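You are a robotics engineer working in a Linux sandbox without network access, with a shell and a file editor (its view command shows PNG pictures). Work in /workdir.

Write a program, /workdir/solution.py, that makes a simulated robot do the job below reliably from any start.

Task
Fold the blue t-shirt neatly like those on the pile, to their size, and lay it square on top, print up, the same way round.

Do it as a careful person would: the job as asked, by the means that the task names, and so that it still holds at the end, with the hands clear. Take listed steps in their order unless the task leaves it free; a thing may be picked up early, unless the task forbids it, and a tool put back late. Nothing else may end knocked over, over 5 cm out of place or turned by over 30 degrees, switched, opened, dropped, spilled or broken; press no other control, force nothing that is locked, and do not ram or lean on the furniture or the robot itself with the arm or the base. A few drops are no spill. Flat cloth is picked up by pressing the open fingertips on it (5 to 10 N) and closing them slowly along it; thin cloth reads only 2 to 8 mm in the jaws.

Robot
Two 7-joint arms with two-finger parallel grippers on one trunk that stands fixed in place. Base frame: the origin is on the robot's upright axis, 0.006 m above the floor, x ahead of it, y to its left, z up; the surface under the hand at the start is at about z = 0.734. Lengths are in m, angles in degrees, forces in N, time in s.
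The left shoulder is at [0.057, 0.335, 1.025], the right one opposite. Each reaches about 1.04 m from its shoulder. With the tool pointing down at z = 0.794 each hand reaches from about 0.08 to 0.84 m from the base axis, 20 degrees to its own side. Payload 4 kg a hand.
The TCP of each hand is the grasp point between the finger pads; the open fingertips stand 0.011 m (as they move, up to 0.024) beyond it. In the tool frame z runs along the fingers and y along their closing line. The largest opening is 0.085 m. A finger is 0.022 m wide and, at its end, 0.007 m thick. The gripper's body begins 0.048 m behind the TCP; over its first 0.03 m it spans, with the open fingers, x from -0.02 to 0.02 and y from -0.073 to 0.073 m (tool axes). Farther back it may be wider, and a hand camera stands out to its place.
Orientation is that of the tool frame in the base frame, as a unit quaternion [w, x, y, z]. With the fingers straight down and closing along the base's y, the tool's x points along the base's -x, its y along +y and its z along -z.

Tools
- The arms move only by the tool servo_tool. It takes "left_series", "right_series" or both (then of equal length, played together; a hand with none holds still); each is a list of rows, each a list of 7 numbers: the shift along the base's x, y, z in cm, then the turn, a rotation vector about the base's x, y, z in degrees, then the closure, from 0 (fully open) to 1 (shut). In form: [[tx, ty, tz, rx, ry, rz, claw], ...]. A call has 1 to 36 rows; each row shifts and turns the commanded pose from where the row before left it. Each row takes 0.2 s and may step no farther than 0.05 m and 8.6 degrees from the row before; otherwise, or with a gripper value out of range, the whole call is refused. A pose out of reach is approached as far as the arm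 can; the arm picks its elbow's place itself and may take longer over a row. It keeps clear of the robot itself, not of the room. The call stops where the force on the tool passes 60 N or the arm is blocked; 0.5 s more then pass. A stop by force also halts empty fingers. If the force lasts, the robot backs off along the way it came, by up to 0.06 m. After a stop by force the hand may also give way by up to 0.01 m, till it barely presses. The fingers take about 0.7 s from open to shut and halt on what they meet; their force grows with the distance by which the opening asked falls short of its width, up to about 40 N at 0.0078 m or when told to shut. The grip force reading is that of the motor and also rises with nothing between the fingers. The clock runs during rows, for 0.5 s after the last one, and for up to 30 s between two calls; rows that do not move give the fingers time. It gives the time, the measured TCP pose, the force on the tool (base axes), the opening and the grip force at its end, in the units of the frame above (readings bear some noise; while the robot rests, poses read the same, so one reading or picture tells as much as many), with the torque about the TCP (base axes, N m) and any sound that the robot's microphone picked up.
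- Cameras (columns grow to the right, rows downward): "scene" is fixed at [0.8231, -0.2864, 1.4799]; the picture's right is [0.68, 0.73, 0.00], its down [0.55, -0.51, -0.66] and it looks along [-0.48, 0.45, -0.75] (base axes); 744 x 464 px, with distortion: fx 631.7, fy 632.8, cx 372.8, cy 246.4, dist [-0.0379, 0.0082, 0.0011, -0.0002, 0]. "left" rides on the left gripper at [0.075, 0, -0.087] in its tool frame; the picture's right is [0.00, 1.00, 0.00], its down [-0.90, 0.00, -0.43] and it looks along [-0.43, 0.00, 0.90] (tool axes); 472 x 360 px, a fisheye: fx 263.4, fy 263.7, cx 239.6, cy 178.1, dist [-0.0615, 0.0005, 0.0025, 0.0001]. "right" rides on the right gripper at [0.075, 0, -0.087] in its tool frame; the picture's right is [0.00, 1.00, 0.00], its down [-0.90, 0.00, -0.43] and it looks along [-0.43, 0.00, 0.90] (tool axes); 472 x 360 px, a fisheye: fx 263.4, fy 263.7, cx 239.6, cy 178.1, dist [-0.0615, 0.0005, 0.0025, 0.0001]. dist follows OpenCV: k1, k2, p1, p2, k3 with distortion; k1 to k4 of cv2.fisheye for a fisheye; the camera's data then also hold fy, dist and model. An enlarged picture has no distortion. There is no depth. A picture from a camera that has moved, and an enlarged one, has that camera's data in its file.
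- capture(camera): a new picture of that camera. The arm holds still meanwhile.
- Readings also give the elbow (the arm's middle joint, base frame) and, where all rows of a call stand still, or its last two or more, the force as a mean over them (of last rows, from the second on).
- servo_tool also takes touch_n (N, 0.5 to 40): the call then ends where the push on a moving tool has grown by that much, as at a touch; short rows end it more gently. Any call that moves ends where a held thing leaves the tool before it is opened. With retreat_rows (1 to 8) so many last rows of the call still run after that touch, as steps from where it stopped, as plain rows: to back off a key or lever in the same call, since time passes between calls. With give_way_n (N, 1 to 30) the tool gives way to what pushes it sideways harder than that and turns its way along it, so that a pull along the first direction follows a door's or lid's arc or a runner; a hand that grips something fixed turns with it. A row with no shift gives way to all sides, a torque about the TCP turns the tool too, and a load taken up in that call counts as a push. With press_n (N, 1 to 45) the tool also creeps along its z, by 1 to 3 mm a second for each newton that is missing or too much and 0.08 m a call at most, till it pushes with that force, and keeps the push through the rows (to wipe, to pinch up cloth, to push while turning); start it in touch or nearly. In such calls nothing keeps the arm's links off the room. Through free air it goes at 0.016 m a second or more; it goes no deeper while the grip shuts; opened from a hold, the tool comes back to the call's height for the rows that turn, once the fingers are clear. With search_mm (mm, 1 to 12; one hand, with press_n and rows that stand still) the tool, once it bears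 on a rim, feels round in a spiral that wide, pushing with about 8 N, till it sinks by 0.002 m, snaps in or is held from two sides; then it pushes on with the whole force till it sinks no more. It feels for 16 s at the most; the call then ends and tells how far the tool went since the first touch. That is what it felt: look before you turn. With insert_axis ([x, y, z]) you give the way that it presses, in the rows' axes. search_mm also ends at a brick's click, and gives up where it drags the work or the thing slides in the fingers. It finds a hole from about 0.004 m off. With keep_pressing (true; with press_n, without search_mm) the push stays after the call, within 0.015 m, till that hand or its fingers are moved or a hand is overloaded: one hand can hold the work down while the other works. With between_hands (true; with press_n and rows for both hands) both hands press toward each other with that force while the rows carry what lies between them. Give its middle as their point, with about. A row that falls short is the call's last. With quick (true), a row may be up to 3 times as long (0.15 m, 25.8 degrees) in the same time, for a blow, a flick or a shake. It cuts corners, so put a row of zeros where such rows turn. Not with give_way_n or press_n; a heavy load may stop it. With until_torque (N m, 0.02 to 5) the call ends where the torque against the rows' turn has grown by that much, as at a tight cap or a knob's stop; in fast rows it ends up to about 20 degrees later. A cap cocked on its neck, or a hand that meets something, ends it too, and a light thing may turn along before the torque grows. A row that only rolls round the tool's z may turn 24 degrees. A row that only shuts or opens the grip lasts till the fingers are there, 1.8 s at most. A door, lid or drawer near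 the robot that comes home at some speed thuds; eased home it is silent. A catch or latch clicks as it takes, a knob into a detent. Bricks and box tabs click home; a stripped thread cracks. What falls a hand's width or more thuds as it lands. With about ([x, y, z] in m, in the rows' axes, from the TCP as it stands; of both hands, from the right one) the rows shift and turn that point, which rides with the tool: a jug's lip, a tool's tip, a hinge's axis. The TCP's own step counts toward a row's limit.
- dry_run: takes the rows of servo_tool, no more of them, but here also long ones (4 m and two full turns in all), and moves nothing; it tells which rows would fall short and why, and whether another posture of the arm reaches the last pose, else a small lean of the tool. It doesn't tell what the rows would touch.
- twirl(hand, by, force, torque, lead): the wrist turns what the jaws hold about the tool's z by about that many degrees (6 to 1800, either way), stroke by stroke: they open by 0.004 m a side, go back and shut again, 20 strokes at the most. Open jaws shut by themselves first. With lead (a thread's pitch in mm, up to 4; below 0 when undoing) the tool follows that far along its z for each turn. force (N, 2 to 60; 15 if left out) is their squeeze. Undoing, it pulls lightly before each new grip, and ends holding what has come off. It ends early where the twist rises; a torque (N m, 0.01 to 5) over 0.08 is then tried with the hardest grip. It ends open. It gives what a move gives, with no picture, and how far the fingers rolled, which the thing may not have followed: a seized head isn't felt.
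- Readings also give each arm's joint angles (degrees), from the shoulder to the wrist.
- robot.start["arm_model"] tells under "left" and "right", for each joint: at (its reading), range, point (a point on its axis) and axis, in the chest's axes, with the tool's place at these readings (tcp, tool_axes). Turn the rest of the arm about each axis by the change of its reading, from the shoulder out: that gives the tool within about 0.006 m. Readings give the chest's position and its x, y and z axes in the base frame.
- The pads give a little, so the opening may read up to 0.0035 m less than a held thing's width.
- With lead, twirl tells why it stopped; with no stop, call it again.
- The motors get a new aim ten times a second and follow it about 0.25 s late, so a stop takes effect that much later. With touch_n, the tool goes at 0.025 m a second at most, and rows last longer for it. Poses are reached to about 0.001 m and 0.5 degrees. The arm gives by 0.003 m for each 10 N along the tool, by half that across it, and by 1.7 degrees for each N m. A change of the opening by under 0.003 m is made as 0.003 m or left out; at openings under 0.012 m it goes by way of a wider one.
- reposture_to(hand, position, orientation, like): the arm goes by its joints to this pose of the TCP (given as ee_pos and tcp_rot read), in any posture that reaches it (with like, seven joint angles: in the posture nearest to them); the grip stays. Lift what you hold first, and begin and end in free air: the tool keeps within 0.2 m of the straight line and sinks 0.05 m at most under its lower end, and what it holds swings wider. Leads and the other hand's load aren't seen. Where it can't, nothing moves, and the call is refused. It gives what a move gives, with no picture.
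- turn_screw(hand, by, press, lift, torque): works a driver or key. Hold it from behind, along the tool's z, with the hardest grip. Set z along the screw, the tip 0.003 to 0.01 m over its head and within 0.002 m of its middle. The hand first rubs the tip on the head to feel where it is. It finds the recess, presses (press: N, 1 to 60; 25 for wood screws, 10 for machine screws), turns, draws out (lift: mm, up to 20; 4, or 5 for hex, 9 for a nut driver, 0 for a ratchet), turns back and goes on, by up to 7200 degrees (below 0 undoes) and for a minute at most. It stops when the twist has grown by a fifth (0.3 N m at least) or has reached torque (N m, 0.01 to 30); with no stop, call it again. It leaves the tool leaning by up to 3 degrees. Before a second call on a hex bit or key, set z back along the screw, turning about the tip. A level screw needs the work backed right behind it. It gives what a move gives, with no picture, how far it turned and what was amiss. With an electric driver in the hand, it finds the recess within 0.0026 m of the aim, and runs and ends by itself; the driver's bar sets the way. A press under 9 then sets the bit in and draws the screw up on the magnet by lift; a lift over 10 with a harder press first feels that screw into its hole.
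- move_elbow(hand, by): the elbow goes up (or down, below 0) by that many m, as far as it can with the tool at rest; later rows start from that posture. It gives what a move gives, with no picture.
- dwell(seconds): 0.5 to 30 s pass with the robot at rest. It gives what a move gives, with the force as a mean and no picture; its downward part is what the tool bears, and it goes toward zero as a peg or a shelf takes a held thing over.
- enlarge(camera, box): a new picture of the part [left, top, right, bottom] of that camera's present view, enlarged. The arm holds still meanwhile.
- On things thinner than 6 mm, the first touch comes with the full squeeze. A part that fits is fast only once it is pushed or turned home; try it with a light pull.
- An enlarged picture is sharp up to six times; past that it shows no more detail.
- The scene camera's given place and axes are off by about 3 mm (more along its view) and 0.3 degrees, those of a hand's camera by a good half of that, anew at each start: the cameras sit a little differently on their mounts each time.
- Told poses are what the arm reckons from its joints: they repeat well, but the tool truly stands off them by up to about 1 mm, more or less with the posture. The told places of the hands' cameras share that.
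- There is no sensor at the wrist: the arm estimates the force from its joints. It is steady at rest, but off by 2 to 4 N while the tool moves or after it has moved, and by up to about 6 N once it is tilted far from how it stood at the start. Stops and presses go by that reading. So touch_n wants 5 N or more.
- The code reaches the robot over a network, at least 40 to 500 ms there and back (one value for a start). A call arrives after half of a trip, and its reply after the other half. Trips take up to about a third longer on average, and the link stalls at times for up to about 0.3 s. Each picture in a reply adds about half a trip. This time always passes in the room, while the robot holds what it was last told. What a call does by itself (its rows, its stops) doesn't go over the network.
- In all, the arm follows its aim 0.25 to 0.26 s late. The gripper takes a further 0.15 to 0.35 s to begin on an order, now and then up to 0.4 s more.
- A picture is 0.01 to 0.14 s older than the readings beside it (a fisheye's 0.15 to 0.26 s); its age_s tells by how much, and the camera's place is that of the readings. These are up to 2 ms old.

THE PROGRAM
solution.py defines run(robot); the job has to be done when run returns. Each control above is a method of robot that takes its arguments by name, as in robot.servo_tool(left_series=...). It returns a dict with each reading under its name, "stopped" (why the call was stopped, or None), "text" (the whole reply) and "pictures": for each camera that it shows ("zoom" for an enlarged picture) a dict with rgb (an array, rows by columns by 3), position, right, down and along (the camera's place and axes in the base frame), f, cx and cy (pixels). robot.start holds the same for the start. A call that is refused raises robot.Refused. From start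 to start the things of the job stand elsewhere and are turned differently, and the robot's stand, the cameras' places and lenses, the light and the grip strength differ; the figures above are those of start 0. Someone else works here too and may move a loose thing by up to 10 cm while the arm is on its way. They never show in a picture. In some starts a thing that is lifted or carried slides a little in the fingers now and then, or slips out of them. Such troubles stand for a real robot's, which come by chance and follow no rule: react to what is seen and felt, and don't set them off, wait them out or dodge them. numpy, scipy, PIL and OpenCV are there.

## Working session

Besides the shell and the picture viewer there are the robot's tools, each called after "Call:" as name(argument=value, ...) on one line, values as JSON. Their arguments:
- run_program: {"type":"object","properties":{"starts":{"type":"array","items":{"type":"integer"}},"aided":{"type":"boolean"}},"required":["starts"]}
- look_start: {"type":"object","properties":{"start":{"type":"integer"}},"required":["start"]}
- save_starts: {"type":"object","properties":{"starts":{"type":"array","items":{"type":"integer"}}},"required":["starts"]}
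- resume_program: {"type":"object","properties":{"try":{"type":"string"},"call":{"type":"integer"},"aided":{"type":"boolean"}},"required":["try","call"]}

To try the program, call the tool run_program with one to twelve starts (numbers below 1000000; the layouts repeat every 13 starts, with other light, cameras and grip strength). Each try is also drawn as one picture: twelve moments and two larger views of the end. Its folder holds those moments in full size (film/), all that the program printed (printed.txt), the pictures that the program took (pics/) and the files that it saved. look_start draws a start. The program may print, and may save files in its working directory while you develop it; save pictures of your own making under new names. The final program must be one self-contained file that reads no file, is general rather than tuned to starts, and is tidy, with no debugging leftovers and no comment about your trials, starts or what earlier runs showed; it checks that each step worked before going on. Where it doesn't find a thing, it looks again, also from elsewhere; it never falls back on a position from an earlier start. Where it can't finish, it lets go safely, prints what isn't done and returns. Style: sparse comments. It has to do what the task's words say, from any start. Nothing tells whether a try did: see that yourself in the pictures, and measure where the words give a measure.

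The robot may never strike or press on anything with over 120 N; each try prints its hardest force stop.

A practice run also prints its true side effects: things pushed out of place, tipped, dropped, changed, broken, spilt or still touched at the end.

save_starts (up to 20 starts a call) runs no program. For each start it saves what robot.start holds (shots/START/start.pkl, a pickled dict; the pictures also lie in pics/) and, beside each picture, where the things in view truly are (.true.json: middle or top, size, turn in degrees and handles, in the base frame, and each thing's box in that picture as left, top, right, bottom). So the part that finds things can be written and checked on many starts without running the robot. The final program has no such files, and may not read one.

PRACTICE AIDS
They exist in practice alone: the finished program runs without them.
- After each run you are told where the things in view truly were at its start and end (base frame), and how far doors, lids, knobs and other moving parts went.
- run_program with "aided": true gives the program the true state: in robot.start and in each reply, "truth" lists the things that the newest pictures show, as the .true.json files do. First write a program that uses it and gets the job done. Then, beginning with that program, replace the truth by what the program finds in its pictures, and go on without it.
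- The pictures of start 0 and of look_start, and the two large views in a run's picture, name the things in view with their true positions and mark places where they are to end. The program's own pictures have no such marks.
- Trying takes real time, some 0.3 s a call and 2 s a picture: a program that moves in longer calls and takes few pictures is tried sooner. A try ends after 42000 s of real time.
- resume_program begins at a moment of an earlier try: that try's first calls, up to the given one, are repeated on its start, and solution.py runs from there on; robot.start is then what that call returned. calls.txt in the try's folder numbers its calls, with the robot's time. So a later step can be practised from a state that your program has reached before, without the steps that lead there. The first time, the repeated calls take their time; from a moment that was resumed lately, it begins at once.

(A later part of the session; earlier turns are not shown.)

```bash
cd /workdir && cat src/c_job.py; cat dev/e6.py; cat build.sh dev/mk.sh dev/ed.py
```

```text
# ---------------------------------------------------------------- the job

BITE = 0.028
V = dict(force=6, long=0, htilt=15, hdip=7, pull=0.012, slack=-0.015, bite=0.024, closure=0.55, cbite=0.028, cdip=8, inset=0.02, far=1.15, ctilt=20, span=0, land=0.011, wipe=0.05, wclosure=0.8, fwipe=0, skew=0)  # dev


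def fold_track(start, end, land, tilt, fetched=None, skew=0, **grip):
    """An edge carried over in an arc, after being dragged to its start if it is fetched from elsewhere."""
    out, t = unit(start - end), np.linspace(0, np.pi, 7)
    share = (1 - np.cos(t)) / 2 * 0.6 + 0.4 * t / np.pi
    points = np.c_[start + share[:, None] * (end - start), 0.4 * dist(start, end) * np.sin(t) + land * share]
    if fetched is not None:
        points = np.vstack([np.r_[fetched, 0], np.r_[fetched, 0.008], np.r_[start, 0.012], points[1:]])
        share = np.r_[0, 0, share]
    return Track(points, heading(out) + skew, turn=-2 * skew * share, tilt=np.outer(tilt * share, out), edge=True,
                 away=np.r_[-0.035 * towards(heading(out) - skew), 0.002], **grip)


class Job:
    def __init__(self, robot):
        self.rig = Rig(robot)

    def park(self, hands=HANDS):
        self.rig.travel({h: self.rest[h] for h in hands})
        if len(hands) == 2:
            for hand in hands:
                self.rig.raise_elbow(hand)

    def step_aside(self, hand):
        y = 0.55 if hand == "left" else -0.35
        self.rig.travel({hand: np.array([0.55, y, 1.25, 180, 25, -10 * SIDE[hand], 0])})

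    def let_go(self):
        rig = self.rig
        rig.move([{h: rig.shifted(h, closure=min(rig.aim[h][6], HALF)) for h in HANDS}])
        rig.move([{h: rig.shifted(h, [0, 0, over(rig.z + 0.2, rig.aim[h][2])]) for h in HANDS}])
        self.park()

    def survey(self):
        rig = self.rig
        self.rest = {h: np.array([0.38, 0.2 * SIDE[h], 1.27, 180, 25, 0, 0]) for h in HANDS}
        for hand in sorted(HANDS, key=lambda h: SIDE[h] * rig.aim[h][1]):
            rig.reposture(hand, self.rest[hand])
        rig.robot.dwell(seconds=0.5)
        views = {h: rig.view(h) for h in HANDS}
        self.table = rig.table = Table(views.values())
        found = views["right"].garments(self.table.mask)
        self.pile = max((Parcel(g) for g in found), key=lambda p: area(p.motif))
        free = places(grow(self.table.mask, -0.07) & ~grow(np.any(found, 0), 0.13))
        spot = free[np.argmin(dist(free, [0.5, 0.2]))]
        rig.z = rig.feel("left", spot, 0.04)
        self.step_aside("left")
        self.top = 0.04
        self.locate_pile()
        self.top = rig.feel("right", self.pile.origin, 0.08) - rig.z
        self.locate_pile()
        low = self.table.local(self.pile.rim)[:, 1].max()
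        v = min(max(self.table.local([0.6, 0])[1], low + 0.28), self.table.left - 0.32)
        u = max(0.265, 0.52 - self.table.world([0, v])[0])
        self.bench = Frame(self.table.world([u, v]), self.table.angle)
        self.rest["left"][:2] = 0.49, max(self.bench.origin[1], 0.08)
        self.rest["left"][4] = 37 + heading([0.63, self.bench.origin[0] - 0.78])
        self.rest["right"][:2] = 0.5, min(self.rest["left"][1] - 0.33, -0.12)
        self.park()

    def parcel_near(self, view, xy, roughly=None):
        found = view.garments(grow(self.table.mask, 0.02))
        if not found:
            raise Failure("no folded shirt is in view")
        return Parcel(min(found, key=lambda g: dist(places(g).mean(0), xy)), roughly)

    def locate_pile(self):
        self.pile = self.parcel_near(self.rig.look("right", self.pile.origin, self.top - 0.012), self.pile.origin)
        print("pile", np.r_[self.top, self.pile.origin, self.pile.angle, self.pile.length, self.pile.width])  # dev

    def find(self, hand="left", height=0.005):
        view = self.rig.view(hand, height)
        eye = np.array(view.pic["position"])
        shadow = fill(eye[:2] + (self.pile.rim - eye[:2]) * (eye[2] - view.z) / (eye[2] - self.rig.z - self.top))
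        found = view.garments(grow(self.table.mask, 0.04) & ~grow(self.pile.mask | shadow, 0.015))
        if not found:
            raise Failure("the shirt was not found")
        return found[0]

    def work(self, tracks, hands=None, speed=0.15, **grip):
        rig = self.rig
        cost, steps = rig.plan(tracks, hands)
        print("work", round(cost), *[f"\n {h} " + " ".join(f"{y:.0f}({l[0]:.0f},{l[1]:.0f})" for _, y, l, *_ in s) for h, s in steps.items()])  # dev
        if len(steps) == 1:
            self.step_aside(OTHER[next(iter(steps))])
        rig.pinch(steps, **grip)
        rig.follow(steps, speed=speed)
        rig.release(steps, 0.68)
        self.park()

    def draw_out(self, shirt):
        """Hang the shirt from its sharpest tip and trail it along the bench."""
        rig, bench, rim, centre = self.rig, self.bench, shirt.rim, shirt.centre
        i = np.argmax(sharpness(rim, 4) + shirt.sharpness + 600 * dist(rim, centre))
        out = normals(rim, 8)[i]
        xy = rim[i] - 0.016 * out
        path = np.array([[0, 0.18, 0.58], [-0.05, 0.23, 0.5], [-0.06, 0.1, 0.36], [-0.05, -0.08, 0.17],
                         [-0.035, -0.19, 0.04], [-0.03, -0.22, 0.008]])
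        points = np.vstack([np.r_[xy, 0], np.r_[(xy + centre) / 2, 0.15], np.r_[centre, 0.42],
                            np.c_[bench.world(path[:, :2]), path[:, 2]]])
        turn = wrap(bench.angle - 90 - heading(out)) * np.clip(np.arange(len(points)) / 2 - 0.5, 0, 1)
        cost, steps = rig.plan([Track(points, heading(out) + 90, turn=turn)], ["left"])
        print("draw_out", cost)  # dev
        self.step_aside("right")
        rig.pinch(steps)
        rig.follow(steps, 2, 5, 0.35)
        rig.shake(steps, 4)
        rig.follow(steps, 5, speed=0.35)
        rig.release(steps)
        self.park()

    def path_over_edge(self, goal, drop, low):
        """Rows of distance, height and slope of the cloth: down past the table's edge and in over it."""
        edge = -self.table.local(goal)[0]
        out = max(edge - 0.07, 0.175 - goal[0])
        return np.array([[edge + 0.12, drop + 0.11, 90], [out, drop + 0.05, 90], [out, low, 90],
                         [edge + 0.1, 0.75 * low, 50], [-0.06, 0.04, 10], [0, 0.008, 0]])

    def spread(self, grips, facing, ends, angle, path, spare, edge):
        """Hang the shirt from two points and lay it down towards the heading `angle`."""
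        rig, frame = self.rig, Frame(np.mean(ends, 0), angle)
        middle, line, aim = np.mean(grips, 0), grips[0] - grips[1], frame.local(ends)
        swing = wrap(heading(frame.y * aim[0, 1]) - heading(line))
        turn = (swing + wrap(2 * (angle - facing - swing)) / 2) * np.r_[0, 0, 0.3, 0.65, np.ones(len(path))]
        tracks = []
        for side, grip, (ahead, aside) in zip((1, -1), grips, aim):
            points = [np.r_[grip, 0]]
            for share, height in ((0, 0.1), (0.3, 0.45 * path[0, 1]), (0.65, 0.72 * path[0, 1])):
                centre = middle + share * (frame.world([path[0, 0], 0]) - middle)
                half = (1 - share) * dist(line, 0) / 2 + share * abs(aside)
                points.append(np.r_[centre + side * half * towards(heading(line) + share * swing), height + share * ahead])
            for x, height, slope in path:
                x, height = np.array([x, height]) + ahead * towards(slope)
                points.append(np.r_[frame.world([x, aside]), height])
            tilt = np.r_[np.zeros(len(points) - 3), 15, 25, 30][:, None] * -frame.x
            tracks.append(Track(points, facing, spare, turn, tilt, edge=edge, away=np.r_[0.012 * frame.x, 0.03]))
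        cost, steps = rig.plan(tracks)
        print("spread", round(cost), list(steps))  # dev
        rig.pinch(steps)
        rig.follow(steps, 2, 6, 0.3)
        rig.shake(steps, 5)
        rig.follow(steps, 6)
        rig.release(steps)
        self.park()

    def spread_by_ends(self, shirt):
        rim, bonus = shirt.rim, 0.0003 * shirt.sharpness
        spans = dist(rim[:, None], rim) + bonus + bonus[:, None]
        ends = sorted(np.unravel_index(spans.argmax(), spans.shape), key=lambda i: -rim[i, 1])
        grips = rim[ends] - 0.016 * normals(rim, 8)[ends]
        half = (dist(*grips) - V["slack"]) / 2
        goal = Frame(self.bench.world([0.09, 0.03]), self.bench.angle)
        self.spread(grips, heading(grips[0] - grips[1]) - 90, goal.world([[0, half], [0, -half]]), goal.angle,
                    self.path_over_edge(goal.origin, 0.28, 0.12), 40, False)

    def side_grips(self, shirt, side):
        if side not in shirt.sides():
            raise Failure("the shirt's side was not made out")
        return shirt.local(shirt.sides()[side]) + [[0.018, -side * V["bite"]], [-0.006, -side * V["bite"]]]

    def spread_by_side(self, shirt):
        """Hang the shirt from its near side and lay that side far, which turns it over."""
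        side = min(shirt.sides(), key=lambda s: s * shirt.y[0])
        ends = self.bench.world([[0.14, 0.2], [0.215, -0.118]])
        self.spread(shirt.world(self.side_grips(shirt, side)), heading(side * shirt.y), ends, self.bench.angle,
                    self.path_over_edge(ends.mean(0), 0.42, 0.22), 15, True)

    def flatten(self):
        last, was_open = None, False
        for count in range(10):
            shirt = Shirt(self.find())
            print("shirt", round(shirt.openness, 2), round(shirt.merit(shirt), 2), shirt.motif.any(), len(shirt.sides()), round(shirt.gaps.max(), 3))  # dev
            if was_open and not shirt.motif.any() and shirt.merit(shirt) > (0.88 if count < 6 else 0.78):
                return shirt
            was_open = shirt.openness > 0.8
            if shirt.openness > 0.47 and shirt.sides():
                last = self.spread_by_side
            elif dist(shirt.rim[:, None], shirt.rim).max() > 0.38 and last != self.spread_by_ends:
                last = self.spread_by_ends
            else:
                last = self.draw_out
            last(shirt)
        raise Failure("the shirt could not be spread flat")

    def fold_side(self, shirt, side, crease, berth=None):
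        """The crease is given as slope and offset; with a berth, the shirt is first dragged there by its edge."""
        starts = self.side_grips(shirt, side)
        ends = np.c_[starts[:, 0], 2 * np.polyval(crease, starts[:, 0]) - starts[:, 1] + side * np.array([-0.003, 0.006])]
        self.work([fold_track(*(berth or shirt).world([start, end]), 0.009, 30, berth and shirt.world(start), spare=15, play=30)
                   for start, end in zip(starts, ends)], closure=V["closure"])

    def berth(self, shirt):
        """Where both hands reach both ends of the shirt: along the table's edge, close to the pile."""
        middle = shirt.world([0.215, 0])
        drag = min(self.table.local(middle)[0] - 0.135, middle[0] - 0.5)
        if drag < 0.03:
            return None
        berth = Frame(middle - drag * self.table.x + 0.215 * self.table.y, self.table.angle - 90)
        room = berth.local(self.pile.rim)[:, 0].min() - NECK[0] - 0.05
        return Frame(berth.world([np.clip(min(room, berth.origin[1] - 0.22), 0, 0.45 * drag), 0]), berth.angle)

    def fold_sides(self, shirt):
        near, width = -int(np.sign(shirt.y[0])), self.pile.width
        before = self.berth(shirt) or shirt  # dev
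        print("berth", np.r_[shirt.local(before.origin), before.angle - shirt.angle])  # dev
        self.fold_side(shirt, near, [0, near * width / 2], self.berth(shirt))
        shirt = Shirt(self.find())
        p = shirt.local(shirt.rim)
        crease = np.polyfit(*p[(abs(p[:, 0] - 0.2) < 0.16) & (near * p[:, 1] > 0)].T, 1)
        print("crease", np.r_[before.local(shirt.origin), wrap(shirt.angle - before.angle), np.polyval(crease, [0, 0.4])])  # dev
        self.fold_side(shirt, -near, crease - [0, near * width])
        return shirt

    def fold_in_half(self, shirt):
        p = shirt.local(outline(self.find(height=0.008)))
        hem, neck = np.median(p[(abs(p[:, 1]) < 0.06) & (p[:, 0] < 0.1), 0]), p[:, 0].max()
        edges = lambda a, b: np.array([np.median(p[(p[:, 0] > a) & (p[:, 0] < b) & (s * p[:, 1] > 0), 1]) for s in (1, -1)])
        low, high = edges(0.015, 0.05), edges(0.33, 0.38)
        print("strip", round(hem, 3), round(neck, 3), low, edges(0.18, 0.24), high)  # dev
        crease = neck - self.pile.length - V["long"]
        tracks = []
        for rank, side, edge in zip((2, 1), (1, -1), low):
            # Far from its shoulder the right hand must lean, and so takes its corner on the slant.
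            far = np.interp(dist(shirt.world([hem, edge]), self.rig.arms["right"].shoulder[:2]), [0.68, 0.76], [0, 1]) * (rank == 1)
            start = np.array([hem + BITE - 0.004 * far, edge - side * (0.016 + 0.008 * far)])
            end = start * [-1, 1] + [2 * crease - V["pull"], high.mean() - low.mean()]
            tracks.append(fold_track(*shirt.world([start, end]), 0.014, V["htilt"], skew=V["hskew"] * far, spare=5, play=20, dip=7 - 4 * far, rank=rank))
        self.work(tracks, HANDS)
        return Frame(shirt.world([(neck + crease) / 2, high.mean()]), shirt.angle)

    def carry_tracks(self, parcel, goal):
        """Both shoulders with the hem on them: up, round, down before the goal and on over it."""
        front = parcel.length / 2 - 0.016 - V["cbite"]
        hang, swing = front + parcel.length / 2, wrap(goal.angle - parcel.angle + 180)
        up = [np.r_[parcel.world([front - x * hang, 0]), z * hang] for x, z in ((0, 0), (0.05, 0.35), (0.3, 0.8), (0.45, 1.5))]
        down = [np.r_[goal.world([(1 - x) * hang - self.pile.length / 2 - 0.018, 0]), self.top + V["land"] + z * hang]
                for x, z in ((V["far"], 1.25), (V["far"], 0.82), (0.75, 0.68), (0.35, 0.42), (0.08, 0.17), (0, 0))]
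        middle = np.vstack([up, np.linspace(up[-1], down[0], 4)[1:-1], down])
        turn = swing * np.r_[np.zeros(len(up)), 1 / 3, 2 / 3, np.ones(len(down))]
        tilt = -V["ctilt"] * np.r_[np.zeros(len(middle) - 4), 0.3, 0.6, 0.85, 1][:, None] * goal.x
        aside = np.c_[(parcel.width / 2 - V["inset"]) * towards(parcel.angle + 90 + turn).T, 0 * turn]
        return [Track(middle + side * aside, parcel.angle + V['skew'] * side, 5, turn, tilt, 12, True, V["cdip"], np.r_[V["wipe"] * goal.x, 0.002], rank) for side, rank in ((-1, 1), (1, 2))]

    def slide(self, parcel, side, shift):
        """Pull the folded shirt across the pile by the middle of one side."""
        out = unit(parcel.world(side) - parcel.origin)
        start = parcel.world(side) - 0.03 * out
        points = np.c_[[start, start, start + shift], self.top + np.array([0, 0.008, 0.008])]
        cost, steps = self.rig.plan([Track(points, heading(out), 8, play=12, edge=True, dip=V['sdip'], away=np.r_[0.05 * out, 0.008])], ["right"])
        self.rig.pinch(steps, 0.35, 0.006)
        self.rig.follow(steps, speed=0.08)
        self.rig.release(steps)

    def stack(self, parcel):
        rig = self.rig
        self.step_aside("left")
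        self.locate_pile()
        self.park()
        pile = self.pile
        for short in (0, 0.04, 0.08, 0.12, 0.16):
            goal = Frame(pile.world([0, short]), pile.angle)
            cost, steps = rig.plan(self.carry_tracks(parcel, goal), HANDS)
            if cost < 280:
                break
        print("stack", short, round(cost), *[f"\n {h} " + " ".join(f"{y:.0f}({l[0]:.0f},{l[1]:.0f})" for _, y, l, *_ in s) for h, s in steps.items()])  # dev
        rig.pinch(steps, 1 - (V["cbite"] + 0.022) / 0.085, 0.005)
        rig.follow(steps, 3, 9, 0.18)
        rig.follow(steps, 9, speed=0.15)
        rig.release(steps, 0.68)
        self.park()
        self.step_aside("left")
        if short:
            rig.look("right", pile.origin, self.top + 0.01)  # dev
            self.slide(goal, [0, -parcel.width / 2], pile.origin - goal.origin)
def experiment(job,n,robot):
    k=n%13; fake='fake' in vars(robot)
    j=n%2; V.update(bite=0.026,closure=0.52,wipe=[0.057,0.068][j],cbite=[0.036,0.046][j],long=[0.004,0.010][j],cdip=[8,7][j],inset=0.021,htilt=15,hskew=30,force=[6,8][n//2%2],sdip=[12,16,20][n//13%3])
    print(V)
    job.survey(); print(job.rig.z,job.bench.origin); B=job.bench
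    if fake:
        job.spread_by_ends(Shirt(fill(B.world([[-0.13,0.21],[0,0.15],[0,-0.1],[-0.03,-0.24],[-0.13,-0.1]]))))
        F=Frame(B.world([0.0,0.21]),B.angle-90); shirt=Shirt(fill(F.world(PATTERN)))
        job.spread_by_side(shirt); F=job.berth(shirt) or F
        job.find=lambda height=0:fill(F.world(np.clip(PATTERN,[-1,-0.092],[1,0.092 if height else 1])))
    else: shirt=job.flatten()
    G=job.fold_in_half(job.fold_sides(shirt))
    job.step_aside('right'); v=job.rig.look('left',G.origin,0.012)
    P=job.parcel_near(v,G.origin,G.angle); print('parcel',G.local(P.origin),round(wrap(P.angle-G.angle),1),np.array([P.length,P.width,P.fullness]))
    if fake: Frame.__init__(P,G.origin,G.angle); P.length=0.225; P.width=0.185
    job.stack(P)
    job.rig.look('right',job.pile.origin,job.top+0.012); job.park(); job.rig.view('left'); job.rig.view('scene')
#!/bin/bash
# build.sh [experiment file]: joins src/*.py (and an experiment) into solution.py
cd /workdir; python3 - "$@" <<'PY'
import sys,glob
parts=[open(f).read().strip('\n') for f in sorted(glob.glob('src/[a-z]_*.py'))]
s='\n\n\n'.join(parts)+'\n'; open('dev/sol.py','w').write(s)
if len(sys.argv)>1:
    s+='\n\n'+open('dev/common.py').read()+open(sys.argv[1]).read()+'''

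def run(robot):
    import sys,traceback; sys.path.insert(0,'/workdir/dev')
    from hook import Logged
    robot=Logged(robot); job=robot.job=Job(robot)
    try: experiment(job,robot.num,robot)
    except Exception as e:
        traceback.print_exc(file=sys.stdout); print(repr(e)[:200],file=robot.out)
'''
compile(s,'solution.py','exec'); open('solution.py','w').write(s)
PY
#!/bin/bash
cd /workdir; export OMP_NUM_THREADS=1 OPENBLAS_NUM_THREADS=1
python3 dev/mock.py 0 1 2 3 4 5 > /tmp/m1.txt 2>&1 & python3 dev/mock.py 6 7 8 9 10 11 12 > /tmp/m2.txt 2>&1; wait
cat /tmp/m1.txt /tmp/m2.txt | grep "^==\|LIMIT\|CLOSE\|Error\|Failure$1" | cut -c1-200 | awk '/^==/{n=0;print;next} n++<5'
class Ed:
    def __init__(s,p): s.p='/workdir/src/'+p; s.s=open(s.p).read()
    def rep(s,a,b,cnt=1):
        assert a in s.s,a
        s.s=s.s.replace(a,b,cnt)
    def cut(s,a,b,new):
        i=s.s.index(a); j=s.s.index(b,i) if b else len(s.s)
        s.s=s.s[:i]+new+s.s[j:]
    def __enter__(s): return s
    def __exit__(s,t,*a):
        if t is None: open(s.p,'w').write(s.s)
```

```bash
cd /workdir && cat dev/mock.py dev/hook.py dev/common.py dev/t8.py; cat dev/fin.py dev/end.py dev/seq.py
```

```text
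# kinematic stand-in: checks rows and joint limits, shows a fixed top view
import os,sys,glob,pickle; sys.path[:0]=['/workdir/dev']
sys.path.insert(0,'/workdir')
import numpy as np
from solution import *
from cam import load
class Mock:
    class Refused(Exception): pass
    def __init__(s,i):
        s.start=pickle.load(open(f'/workdir/shots/{i}/start.pkl','rb')); s.i=i; s.t=0
        s.arms={h:Arm(s.start['arm_model'][h],np.array(s.start['chest position'])) for h in HANDS}
        s.q={h:np.radians(s.start[h+'_joint angles']) for h in HANDS}; s.c={h:0 for h in HANDS}; s.ey=9; s.gap=1
    def state(s,stopped=None):
        r={'stopped':stopped,'text':'','clock':s.t}
        for h in HANDS:
            p,R,P,_=s.arms[h].forward(s.q[h]); x,y,z,w=Rotation.from_matrix(R).as_quat()
            r.update({h+'_ee_pos':p.tolist(),h+'_tcp_rot':[w,x,y,z],h+'_elbow':P[3].tolist(),h+'_gripper_width':max(0.004,0.085*(1-s.c[h])),h+'_grasp_force':30,h+'_force':[0,0,0],h+'_joint angles':np.degrees(s.q[h]).tolist()})
        return r
    def dwell(s,seconds): return s.state()
    def reposture_to(s,hand,position,orientation,like):
        s.q[hand]=np.radians(like); assert dist(s.arms[hand].forward(s.q[hand])[0],position)<0.003; return s.state()
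    def move_elbow(s,hand,by):
        a=s.arms[hand]; q=s.q[hand]; p,R,_,_=a.forward(q)
        for _ in range(60):
            y,Ry,P,A=a.forward(q); J=np.vstack([np.cross(A,y-P).T,A.T]); n=np.linalg.svd(J)[2][-1]; g=np.cross(A[:3],P[3]-P[:3])[:,2]@n[:3]
            q=q+np.clip(2*g,-.05,.05)*n+np.linalg.pinv(J)@np.r_[p-y,Rotation.from_matrix(R@Ry.T).as_rotvec()]
        s.q[hand]=q; s.t+=2; return s.state()
    def capture(s,camera):
        return {'pictures':{camera:load(sorted(glob.glob(f'/workdir/runs/01[12]_start{s.i}/caps/00[45]_{camera.replace("scene","left")}.png'))[-1])}}
    def servo_tool(s,quick=False,touch_n=None,**kw):
        import traceback
        who='/'.join(f.name for f in traceback.extract_stack()[:-1] if f.filename.endswith('solution.py') and f.name not in('go','move','experiment'))
        hs=[h for h in HANDS if h+'_series' in kw]; tg={h:list(s.arms[h].forward(s.q[h])[:2]) for h in hs}; said=set()
        for k in range(len(kw[hs[0]+'_series'])):
            s.t+=0.2
            for h in hs:
                row=np.array(kw[h+'_series'][k]); m=3 if quick else 1; a=s.arms[h]
                assert dist(row[:3],0)<=5*m and dist(row[3:6],0)<=8.6*m and 0<=row[6]<=1,row
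                tg[h]=[tg[h][0]+row[:3]/100,Rotation.from_rotvec(row[3:6],degrees=True).as_matrix()@tg[h][1]]; s.c[h]=row[6]; q=s.q[h]
                for _ in range(6):
                    y,Ry,P,A=a.forward(q); e=np.r_[tg[h][0]-y,Rotation.from_matrix(tg[h][1]@Ry.T).as_rotvec()]
                    J=np.vstack([np.cross(A,y-P).T,A.T]); q=q+J.T@np.linalg.solve(J@J.T+1e-5*np.eye(6),e)
                s.q[h]=q; bad=(q<a.range[:,0]+0.03)|(q>a.range[:,1]-0.03)
                if (bad.any() or dist(e,0)>0.003) and h not in said: said.add(h); print('  LIMIT',who,h,k,np.degrees(q).round(),y.round(2))
                if h=='right' and hasattr(s.job,'table'):
                    w=P[3,1]
                    if w<s.ey: s.ey=w; s.eyw=who+str(k)
                if touch_n and len(hs)==1 and y[2]<(0.762 if h=='left' else 0.805): return s.state('touch')
            B=[]
            for h in HANDS:
                p,R,P,_=s.arms[h].forward(s.q[h]); B.append(np.vstack([p+HAND_BALLS[:,:3]@R.T]+[a+t*(b-a) for a,b in((P[5],P[3]),(P[3],P[1])) for t in(0,.33,.66)]))
            r=np.minimum(RADII,0.055); G=dist(B[0][:,None],B[1][None])-r-r[:,None]; g=G.min(); s.gap=min(s.gap,g)
            if g<0.012 and 'g' not in said: said.add('g'); print('  CLOSE',who,k,round(g,3),np.unravel_index(G.argmin(),G.shape))
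        s.t+=1
        if os.environ.get("Q"): print(who,*[np.degrees(s.q[h]).round().astype(int) for h in hs])
        return s.state()
if __name__=='__main__':
    import time,json; np.set_printoptions(precision=3,suppress=True,legacy='1.25')
    for i in map(int,sys.argv[1:] or range(13)):
        import solution; solution.common_height=lambda *a:0.78
        m=Mock(i); j=Job(m); m.fake=1; m.job=j; m.truth=[{'own_corners':np.random.rand(4,3).tolist(),'neck':[0,0,0]}]; t=time.time()
        try: experiment(j,i,m)
        except Failure as e: print(repr(e))
        print('==',i,j.bench.origin.round(2),round(m.t),'wall',round(m.ey,2),m.eyw,round(j.table.world([0,j.table.right])[1],2),round(m.gap,3),round(time.time()-t))
import os,sys,re,time,pickle,traceback
import numpy as np
class Logged:
    def __init__(s,robot):
        s.r=robot; s.start=dict(robot.start); s.Refused=robot.Refused; s.n=0; s.t0=time.time(); s.job=None; s.truth=robot.start.get('truth')
        if 'arm_model' not in s.start: s.start['arm_model']=pickle.load(open('/workdir/shots/2/start.pkl','rb'))['arm_model']
        s.num=int(re.search(r'start(\d+)',os.getcwd()).group(1)); s.out=sys.stdout
        sys.stdout=open('log.txt','w',buffering=1); np.set_printoptions(precision=3,suppress=True,linewidth=200); os.makedirs('caps',exist_ok=True)
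    def __getattr__(s,name):
        def call(**kw):
            who='/'.join(f.name for f in traceback.extract_stack()[:-1] if f.filename.endswith('solution.py') and f.name not in('run','go','move','<module>','<lambda>','experiment'))
            try: r=getattr(s.r,name)(**kw)
            except s.Refused as e:
                s.n+=1; print(f'#{s.n}',who,'REFUSED',e); raise
            s.n+=1
            if name=='capture':
                tr=r.get('truth'); s.truth=tr or s.truth
                import json; from PIL import Image
                p=r['pictures'][kw['camera']]; f=f"caps/{s.n:03d}_{kw['camera']}"
                Image.fromarray(p['rgb']).save(f+'.png')
                json.dump({**{k:(v.tolist() if hasattr(v,'tolist') else v) for k,v in p.items() if k!='rgb'},'truth':json.dumps(tr),'z':float(s.job.rig.z) if s.job else 0.74,'who':who},open(f+'.json','w'))
                print(f'#{s.n} cap',kw['camera'],who,*[(t['own_corners'],t['neck'],t['lies_open']) for t in tr or [] if 'neck' in t])
            elif 'left_ee_pos' in r:
                print(f"#{s.n} {who} t={r['clock']:.1f} real={time.time()-s.t0:.0f}",*[f"{h[0].upper()}{np.array(r[h+'_ee_pos'])} F{np.round(r[h+'_force']).astype(int)} w{r[h+'_gripper_width']*1000:.1f} g{r[h+'_grasp_force']:.0f} q{r[h+'_joint angles'][2]:.0f},{r[h+'_joint angles'][6]:.0f}" for h in('left','right') if h+'_series' in kw or kw.get('hand')==h],f"e{r['right_elbow'][1]:.2f}",r['stopped'] or '',*[f'{k}: {v}' for k,v in r.items() if 'reach' in k or 'sound' in k])
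            return r
        return call
import sys,glob,json,re; sys.path.insert(0,'/workdir/dev')
import numpy as np
from sol import *
from cam import load
np.set_printoptions(precision=3,suppress=True,linewidth=200)
def patch(mask,frame,half):
    g=np.arange(-half,half+1e-9,CELL); return mask[cells(frame.world(np.stack(np.meshgrid(g,g,indexing='ij'),-1)))].astype(np.float32)
for d in sorted(glob.glob('runs/%s_*'%sys.argv[1])):
    fs=sorted(glob.glob(d+'/caps/*right.png')); who=[json.load(open(f[:-4]+'.json'))['who'] for f in fs]
    if 'locate_pile' in who[-1] or 'stack' in who[-1]: continue
    a=load([f for f,w in zip(fs,who) if 'locate_pile' in w][-1]); b=load(fs[-1])
    T=[t for t in json.loads(a['truth']) if 'yaw' in t][0]; t=[t for t in json.loads(b['truth']) if 'neck' in t][0]; c=T['centre'][:2]
    box=fill(c+np.array([[-1,-1],[1,-1],[1,1],[-1,1]])*0.25)
    get=lambda p,dz:min(View(p,p['z']+dz).garments(box),key=lambda g:dist(places(g).mean(0),c))
    P=Parcel(get(a,0.025)); Q=Parcel(get(b,0.05),P.angle); Pm=Parcel(get(a,0.04)).motif; Qm=Parcel(get(b,0.066),P.angle).motif
    o=(abs(P.local(Q.rim))-[P.length/2,P.width/2]).max(0)
    F=Frame(c,T['yaw']+90); C=F.local(np.array(t['corners'])[:,:2]); C=C[np.argsort(heading(C.T))]
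    m=places(Pm).mean(0); tpl=patch(Pm,Frame(m,P.angle),0.08); best=(0,0,np.zeros(2))
    for ang in range(-24,25):
        s=cv2.matchTemplate(patch(Qm,Frame(m,P.angle+ang),0.14),tpl,cv2.TM_CCORR_NORMED)
        if s.max()>best[0]: best=(s.max(),ang,Frame([0,0],ang).world(np.array(np.unravel_index(s.argmax(),s.shape))*CELL-0.06))
    print(d[-3:],'over',o,'motif',P.local(m),'%.4f %.2f'%(area(Pm),area(Qm)/area(Pm)),'fit %.2f %d'%best[:2],best[2],'| N',F.local(t['neck'][:2]),'corners',(1000*C).round().astype(int).tolist(),'h %.3f'%(t['top_z']-T['foot_top_z'][1]))
# fin.py RUN size [starts]: per start the strip, the parcel, and the scene pictures of the carry, and the end
import sys,glob,json,os; sys.path.insert(0,'/workdir/dev')
import numpy as np
from PIL import Image
from top import top; from mont import mont
run,h=sys.argv[1],int(sys.argv[2])
S=sys.argv[3:] or sorted((d.split('start')[1] for d in glob.glob(f'/workdir/runs/{run}_start*')),key=int)
ims=[]
for s in S:
    d=f'/workdir/runs/{run}_start{s}'; fs=sorted(glob.glob(d+'/caps/*.png')); who=[json.load(open(f[:-4]+'.json'))['who'] for f in fs]
    a=[f for f,w in zip(fs,who) if 'fold_in_half' in w][-1:]; b=[f for f,w in zip(fs,who) if w.startswith('look')]
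    row=[top(f,0.235,0.47/h,dz=0.008) for f in a]+[top(f,0.16,0.32/h,dz=dz) for f,dz in zip(b,(0.012,0.05))]
    if row: ims+=row+[np.zeros((h,h,3),np.uint8)]*(3-len(row))
mont(ims,'/workdir/v/m.png',6,h)
# end.py RUN size [starts]: top view of the end state with the pile's outline
import sys,glob,json,re,os; sys.path.insert(0,'/workdir/dev')
import numpy as np, cv2
from top import top; from mont import mont
from sol import Frame
run,h=sys.argv[1],int(sys.argv[2]); ims=[]; half=0.15
for s in sys.argv[3:] or sorted((d.split('start')[1] for d in glob.glob(f'/workdir/runs/{run}_start*')),key=int):
    d=f'/workdir/runs/{run}_start{s}'; f=sorted(glob.glob(d+'/caps/*right.png'))[int(os.environ.get('I',-1))]
    P=np.array(re.findall(r'^pile \[(.*)\]',open(d+'/log.txt').read(),re.M)[-1].split(),float)
    im=top(f,half,2*half/h,dz=0.045,c=P[1:3])
    for q in Frame(P[1:3],P[3]).world(np.array([[1,1],[-1,1],[-1,-1],[1,-1]])*P[4:6]/2):
        cv2.drawMarker(im,tuple(((P[1:3]+half-q)[::-1]/(2*half/h)).astype(int).tolist()),(255,0,0),0,10)
    ims.append(im)
mont(ims,'/workdir/v/m.png',int(os.environ.get('C',4)),h)
# seq.py RUN size first last starts... : one row of top views per start (captures of find/look)
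import sys,glob,json,os; sys.path.insert(0,'/workdir/dev')
import numpy as np
from top import top; from mont import mont
run,h,a,b=sys.argv[1],int(sys.argv[2]),sys.argv[3],sys.argv[4]; a=int(a); b=None if b=='e' else int(b)
S=sys.argv[5:] or sorted((d.split('start')[1] for d in glob.glob(f'/workdir/runs/{run}_start*')),key=int)
half=float(os.environ.get('H',0.3)); W=os.environ.get('W','find'); rows=[]
import re
for s in S:
    fs=[f for f in sorted(glob.glob(f'/workdir/runs/{run}_start{s}/caps/*.png')) if 'scene' not in f and re.search(W,json.load(open(f[:-4]+'.json'))['who'])][a:b]
    rows.append([top(f,half,2*half/h,dz=float(os.environ.get('DZ',0.005))) for f in fs])
n=max(map(len,rows)); rows=[r for r in rows if r]
mont([im for r in rows for im in r+[np.zeros((h,h,3),np.uint8)]*(n-len(r))],'/workdir/v/m.png',int(os.environ.get('C',n)),h)
```

```bash
cd /workdir && diff dev/src_016/c_job.py src/c_job.py | cut -c1-260; python3 dev/fin.py 016 260
```

```text
4c4
< V = dict(slack=-0.015, bite=0.024, closure=0.55, cbite=0.028, cdip=8, inset=0.02, far=1.15, ctilt=20, span=0, land=0.011, wipe=0.05, wclosure=0.8, fwipe=0, skew=0)  # dev
---
> V = dict(force=6, long=0, htilt=15, hdip=7, pull=0.012, slack=-0.015, bite=0.024, closure=0.55, cbite=0.028, cdip=8, inset=0.02, far=1.15, ctilt=20, span=0, land=0.011, wipe=0.05, wclosure=0.8, fwipe=0, skew=0)  # dev
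7,8c7,9
< def arc(start, end, rise, land, count=7):
<     t = np.linspace(0, np.pi, count)
---
> def fold_track(start, end, land, tilt, fetched=None, skew=0, **grip):
>     """An edge carried over in an arc, after being dragged to its start if it is fetched from elsewhere."""
>     out, t = unit(start - end), np.linspace(0, np.pi, 7)
10c11,16
<     return np.c_[start + share[:, None] * (end - start), rise * np.sin(t) + land * share]
---
>     points = np.c_[start + share[:, None] * (end - start), 0.4 * dist(start, end) * np.sin(t) + land * share]
>     if fetched is not None:
>         points = np.vstack([np.r_[fetched, 0], np.r_[fetched, 0.008], np.r_[start, 0.012], points[1:]])
>         share = np.r_[0, 0, share]
>     return Track(points, heading(out) + skew, turn=-2 * skew * share, tilt=np.outer(tilt * share, out), edge=True,
>                  away=np.r_[-0.035 * towards(heading(out) - skew), 0.002], **grip)
82c88
<         print("work", round(cost), {h: (round(s[1][1]), s[1][2].round(), s[-2][2].round()) for h, s in steps.items()})  # dev
---
>         print("work", round(cost), *[f"\n {h} " + " ".join(f"{y:.0f}({l[0]:.0f},{l[1]:.0f})" for _, y, l, *_ in s) for h, s in steps.items()])  # dev
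87c93
<         rig.release(steps, V["wclosure"] if V["fwipe"] else 0.65)
---
>         rig.release(steps, 0.68)
184,199c190,191
<     def fold(self, starts, ends, land, tilt, dip=0, drag=0.0, **grip):
<         """Carry an edge over in an arc, after dragging the whole garment by it if that is asked."""
<         tracks = []
<         for start, end in zip(starts, ends):
<             out = unit(start - end)
<             points = arc(start + drag * out, end + drag * out, 0.4 * dist(start, end), land)
<             lean = np.linspace(0, tilt, len(points))
<             if drag:
<                 points = np.vstack([np.r_[start, 0], np.r_[start, 0.008], points[0] + [0, 0, 0.012], points[1:]])
<                 lean = np.r_[0, 0, lean]
<             away = np.r_[-V["fwipe"] * out, 0.002] if V["fwipe"] else np.r_[-0.012 * out, 0.03]
<             tracks.append(Track(points, heading(out), 15, 0, np.outer(lean, out), 30, True, dip, away))
<         self.work(tracks, **grip)
< 
<     def fold_side(self, shirt, side, crease, drag=0.0):
<         """The crease is given as slope and offset in the shirt's frame."""
---
>     def fold_side(self, shirt, side, crease, berth=None):
>         """The crease is given as slope and offset; with a berth, the shirt is first dragged there by its edge."""
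202c194,205
<         self.fold(shirt.world(starts), shirt.world(ends), 0.009 if V["fwipe"] else 0.012, 30, drag=drag, closure=V["closure"])
---
>         self.work([fold_track(*(berth or shirt).world([start, end]), 0.009, 30, berth and shirt.world(start), spare=15, play=30)
>                    for start, end in zip(starts, ends)], closure=V["closure"])
> 
>     def berth(self, shirt):
>         """Where both hands reach both ends of the shirt: along the table's edge, close to the pile."""
>         middle = shirt.world([0.215, 0])
>         drag = min(self.table.local(middle)[0] - 0.135, middle[0] - 0.5)
>         if drag < 0.03:
>             return None
>         berth = Frame(middle - drag * self.table.x + 0.215 * self.table.y, self.table.angle - 90)
>         room = berth.local(self.pile.rim)[:, 0].min() - NECK[0] - 0.05
>         return Frame(berth.world([np.clip(min(room, berth.origin[1] - 0.22), 0, 0.45 * drag), 0]), berth.angle)
205,209c208,212
<         """The near side first, which also brings the shirt within easy reach."""
<         near, width, middle = -int(np.sign(shirt.y[0])), self.pile.width, shirt.world([0.215, 0])
<         drag = over(min(self.table.local(middle)[0] - 0.135, middle[0] - 0.5), 0)
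<         self.fold_side(shirt, near, [0, near * width / 2], drag)
<         before, shirt = shirt, Shirt(self.find())
---
>         near, width = -int(np.sign(shirt.y[0])), self.pile.width
>         before = self.berth(shirt) or shirt  # dev
>         print("berth", np.r_[shirt.local(before.origin), before.angle - shirt.angle])  # dev
>         self.fold_side(shirt, near, [0, near * width / 2], self.berth(shirt))
>         shirt = Shirt(self.find())
212c215
<         print("crease", np.r_[drag, before.local(shirt.origin), wrap(shirt.angle - before.angle), np.polyval(crease, [0, 0.4])])  # dev
---
>         print("crease", np.r_[before.local(shirt.origin), wrap(shirt.angle - before.angle), np.polyval(crease, [0, 0.4])])  # dev
222,225c225,233
<         crease = neck - self.pile.length
<         starts = np.c_[np.full(2, hem + BITE), low + [-0.016, 0.016]]
<         ends = starts * [-1, 1] + [2 * crease - 0.012, high.mean() - low.mean()]
<         self.fold(shirt.world(starts), shirt.world(ends), 0.014 if V["fwipe"] else 0.02, 15, dip=7)
---
>         crease = neck - self.pile.length - V["long"]
>         tracks = []
>         for rank, side, edge in zip((2, 1), (1, -1), low):
>             # Far from its shoulder the right hand must lean, and so takes its corner on the slant.
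>             far = np.interp(dist(shirt.world([hem, edge]), self.rig.arms["right"].shoulder[:2]), [0.68, 0.76], [0, 1]) * (rank == 1)
>             start = np.array([hem + BITE - 0.004 * far, edge - side * (0.016 + 0.008 * far)])
>             end = start * [-1, 1] + [2 * crease - V["pull"], high.mean() - low.mean()]
>             tracks.append(fold_track(*shirt.world([start, end]), 0.014, V["htilt"], skew=V["hskew"] * far, spare=5, play=20, dip=7 - 4 * far, rank=rank))
>         self.work(tracks, HANDS)
233c241
<         down = [np.r_[goal.world([front + 0.006 - x * hang, 0]), self.top + V["land"] + z * hang]
---
>         down = [np.r_[goal.world([(1 - x) * hang - self.pile.length / 2 - 0.018, 0]), self.top + V["land"] + z * hang]
239c247
<         return [Track(middle + side * aside, parcel.angle + V['skew'] * side, 8, turn, tilt, 12, True, V["cdip"], np.r_[V["wipe"] * goal.x, 0.002]) for side in (-1, 1)]
---
>         return [Track(middle + side * aside, parcel.angle + V['skew'] * side, 5, turn, tilt, 12, True, V["cdip"], np.r_[V["wipe"] * goal.x, 0.002], rank) for side, rank in ((-1, 1), (1, 2))]
244c252
<         start = parcel.world(side) - 0.026 * out
---
>         start = parcel.world(side) - 0.03 * out
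246,247c254,255
<         cost, steps = self.rig.plan([Track(points, heading(out), 8, play=12, edge=True, dip=8, away=np.r_[0.05 * out, 0.006])], ["right"])
<         self.rig.pinch(steps, 0.4, 0.005)
---
>         cost, steps = self.rig.plan([Track(points, heading(out), 8, play=12, edge=True, dip=V['sdip'], away=np.r_[0.05 * out, 0.008])], ["right"])
>         self.rig.pinch(steps, 0.35, 0.006)
260c268
<             if cost < 200:
---
>             if cost < 280:
262,265c270,273
<         print("stack", short, round(cost), *[f"\n {h} " + " ".join(f"{y:.0f}({l[0]:.0f},{l[1]:.0f})" for _, y, l, _ in s) for h, s in steps.items()])  # dev
<         rig.pinch(steps, 1 - (V["cbite"] + 0.022) / 0.085, 0.0055)
<         rig.follow(steps, 2, 8, 0.18)
<         rig.follow(steps, 8, speed=0.15)
---
>         print("stack", short, round(cost), *[f"\n {h} " + " ".join(f"{y:.0f}({l[0]:.0f},{l[1]:.0f})" for _, y, l, *_ in s) for h, s in steps.items()])  # dev
>         rig.pinch(steps, 1 - (V["cbite"] + 0.022) / 0.085, 0.005)
>         rig.follow(steps, 3, 9, 0.18)
>         rig.follow(steps, 9, speed=0.15)
```

View /workdir/v/m.png

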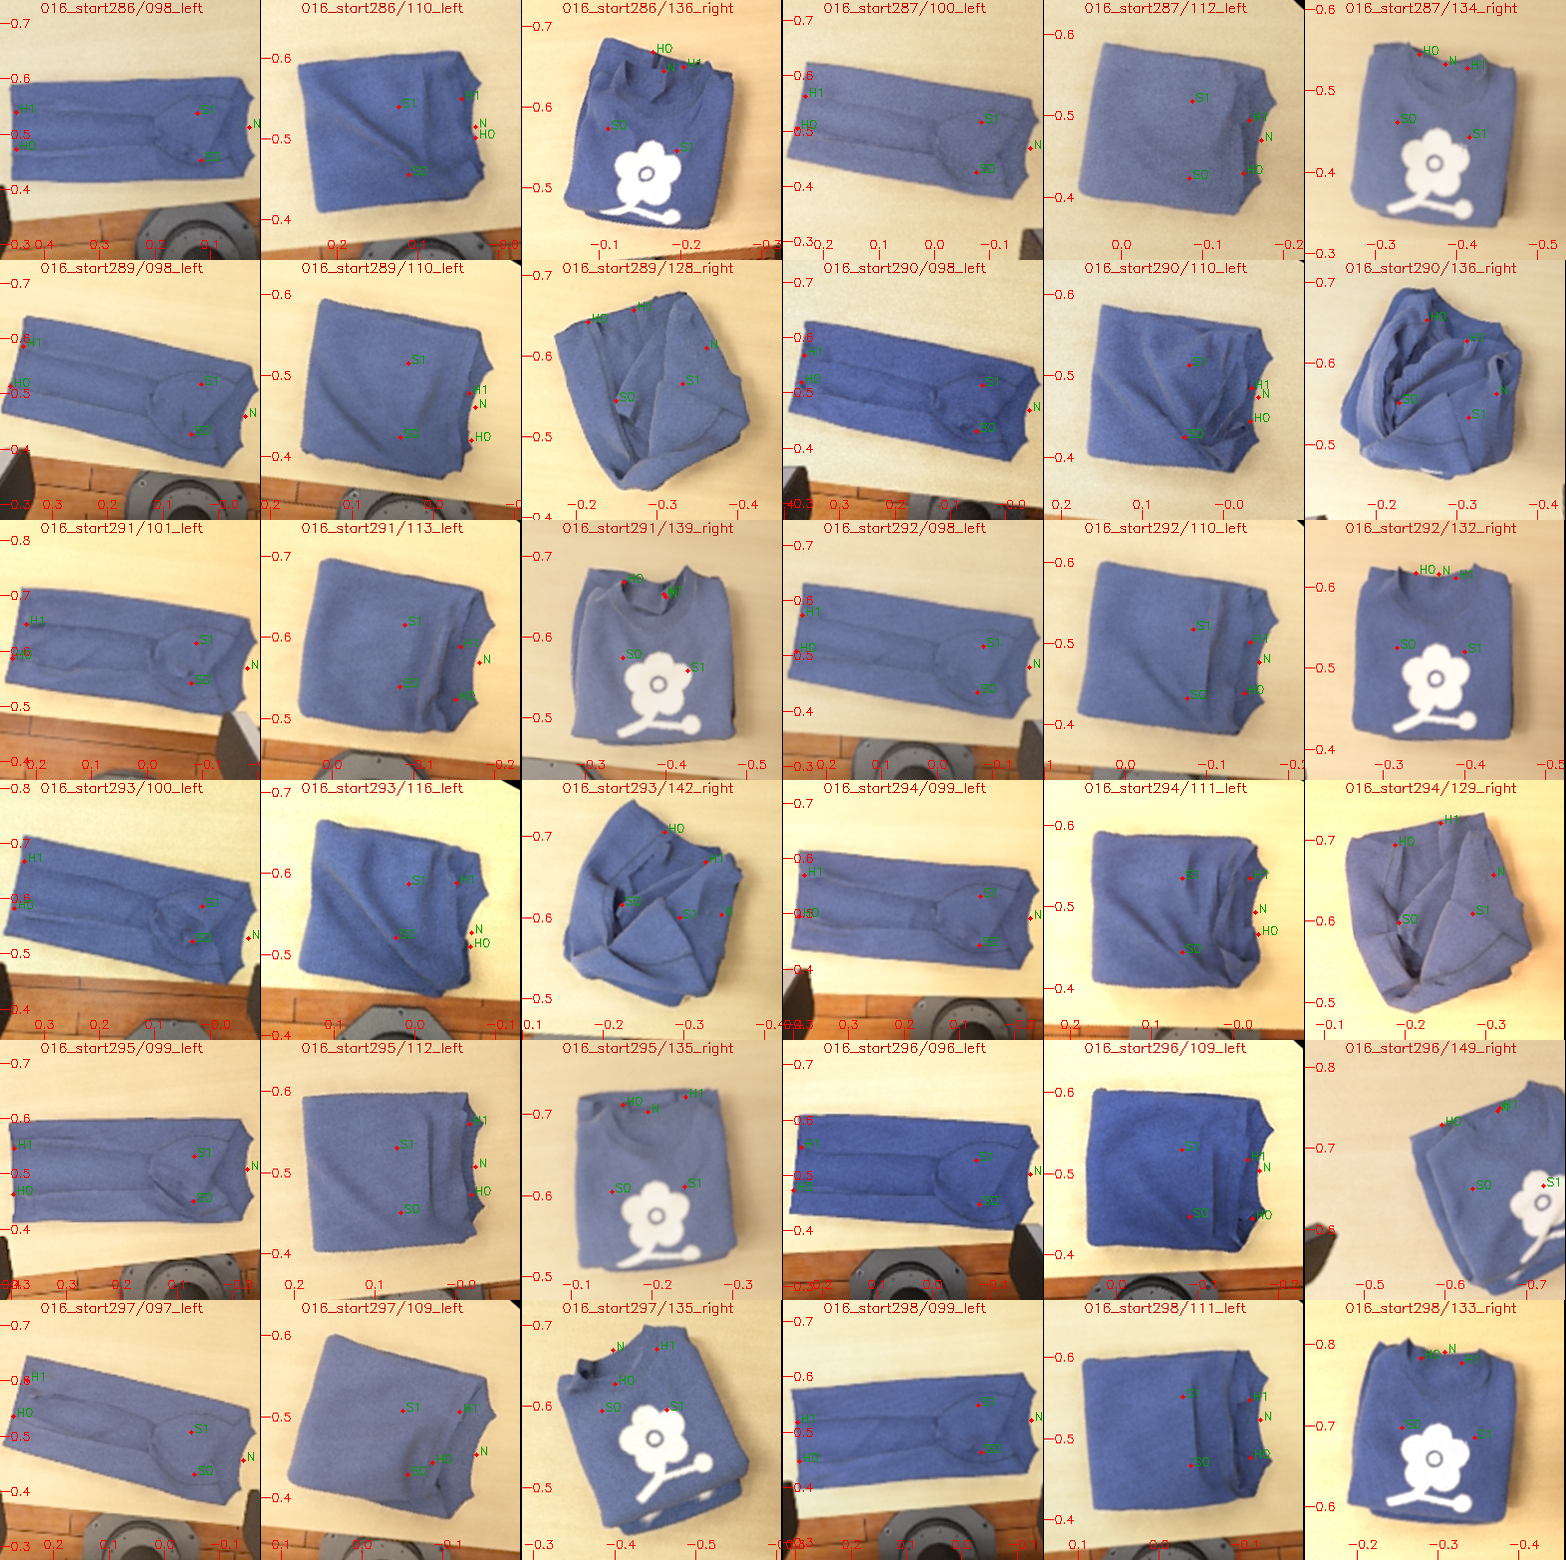

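```bash
cd /workdir && python3 dev/fin.py 017 240; for d in runs/017_*; do echo $d; grep -h "^berth\|^crease\|^strip\|^parcel\|^pile\|^stack" $d/log.txt | tail -6 | cut -c1-150; done
```

```text
runs/017_start299
berth [ 0.032 -0.144  2.887]
crease [-0.009 -0.015  3.185 -0.071 -0.096]
strip 0.0 0.433 [ 0.102 -0.072] [ 0.093 -0.083] [ 0.082 -0.092]
parcel [0.    0.001] -2.8 [0.242 0.179 0.91 ]
pile [ 0.038  0.558 -0.162 -6.345  0.227  0.184]
stack 0 20 
runs/017_start302
berth [ 0.064 -0.173  8.648]
crease [-0.011 -0.017  5.808 -0.074 -0.107]
strip -0.003 0.431 [ 0.099 -0.071] [ 0.091 -0.097] [ 0.078 -0.113]
parcel [0.001 0.002] -2.8 [0.229 0.19  0.905]
pile [ 0.037  0.565 -0.296 21.287  0.223  0.182]
stack 0 16 
runs/017_start303
berth [ 0.031 -0.107  2.424]
crease [-0.004  0.007  1.063 -0.096 -0.101]
strip 0.001 0.443 [ 0.089 -0.084] [ 0.066 -0.107] [ 0.046 -0.128]
parcel [0.01  0.001] -6.8 [0.234 0.18  0.894]
pile [  0.036   0.579  -0.264 -26.344   0.225   0.184]
stack 0 24 
runs/017_start306
berth [ 0.044 -0.154  4.877]
crease [-0.003  0.     0.768 -0.089 -0.091]
strip -0.004 0.44 [ 0.099 -0.086] [ 0.076 -0.115] [ 0.05  -0.139]
parcel [-0.001 -0.   ] -4.3 [0.229 0.196 0.89 ]
pile [  0.037   0.611  -0.262 -23.924   0.227   0.185]
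stack 0 20 
runs/017_start307
pile [ 0.04   0.516 -0.235 10.731  0.224  0.183]
pile [ 0.037  0.516 -0.235 10.156  0.225  0.183]
runs/017_start308
berth [ 0.025 -0.117  2.738]
crease [-0.002  0.002  2.177 -0.091 -0.097]
strip -0.002 0.435 [ 0.093 -0.085] [ 0.088 -0.094] [ 0.079 -0.101]
parcel [0.001 0.   ] -0.4 [0.227 0.189 0.918]
pile [ 0.036  0.613 -0.199  6.552  0.225  0.183]
stack 0 16 
runs/017_start309
berth [ 0.019 -0.159  5.024]
crease [-0.005 -0.006  2.865 -0.083 -0.099]
strip -0.008 0.43 [ 0.089 -0.078] [ 0.097 -0.089] [ 0.092 -0.101]
parcel [-0.     0.002] -2.9 [0.239 0.187 0.914]
pile [ 0.037  0.641 -0.68  28.241  0.223  0.183]
stack 0.12 205 
runs/017_start310
berth [ 0.031 -0.131  4.932]
crease [-0.003 -0.017  3.439 -0.068 -0.099]
strip -0.008 0.428 [ 0.114 -0.072] [ 0.096 -0.089] [ 0.088 -0.102]
parcel [ 0.002 -0.001] 0.9 [0.229 0.191 0.903]
pile [ 0.037  0.56  -0.452 19.192  0.223  0.182]
stack 0 64 
runs/017_start311
berth [ 0.048 -0.152  6.386]
crease [-0.007 -0.009  2.126 -0.084 -0.096]
strip -0.008 0.437 [ 0.1   -0.068] [ 0.092 -0.096] [ 0.073 -0.122]
parcel [-0.004  0.006] -6.7 [0.231 0.19  0.899]
pile [ 0.037  0.688 -0.301 -3.71   0.224  0.183]
stack 0 34 
runs/017_start317
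berth [ 0.039 -0.098  8.39 ]
crease [-0.006 -0.012  2.745 -0.076 -0.098]
strip -0.009 0.432 [ 0.104 -0.072] [ 0.094 -0.09 ] [ 0.086 -0.103]
parcel [0.    0.002] -2.3 [0.236 0.187 0.916]
pile [ 0.037  0.418 -0.421  2.838  0.226  0.184]
stack 0 28 
runs/017_start322
pile [ 0.04   0.643 -0.68  28.126  0.225  0.185]
pile [ 0.036  0.642 -0.68  28.005  0.227  0.187]
berth [ 0.015 -0.158  3.938]
crease [-0.002 -0.003  2.71  -0.089 -0.107]
runs/017_start335
berth [ 0.009 -0.16   2.933]
crease [-0.003 -0.002  1.845 -0.081 -0.099]
strip -0.002 0.444 [ 0.102 -0.071] [ 0.08  -0.104] [ 0.057 -0.118]
parcel [-0.006 -0.001] -5.4 [0.239 0.185 0.898]
pile [ 0.036  0.64  -0.681 28.304  0.225  0.185]
stack 0.12 200 
```

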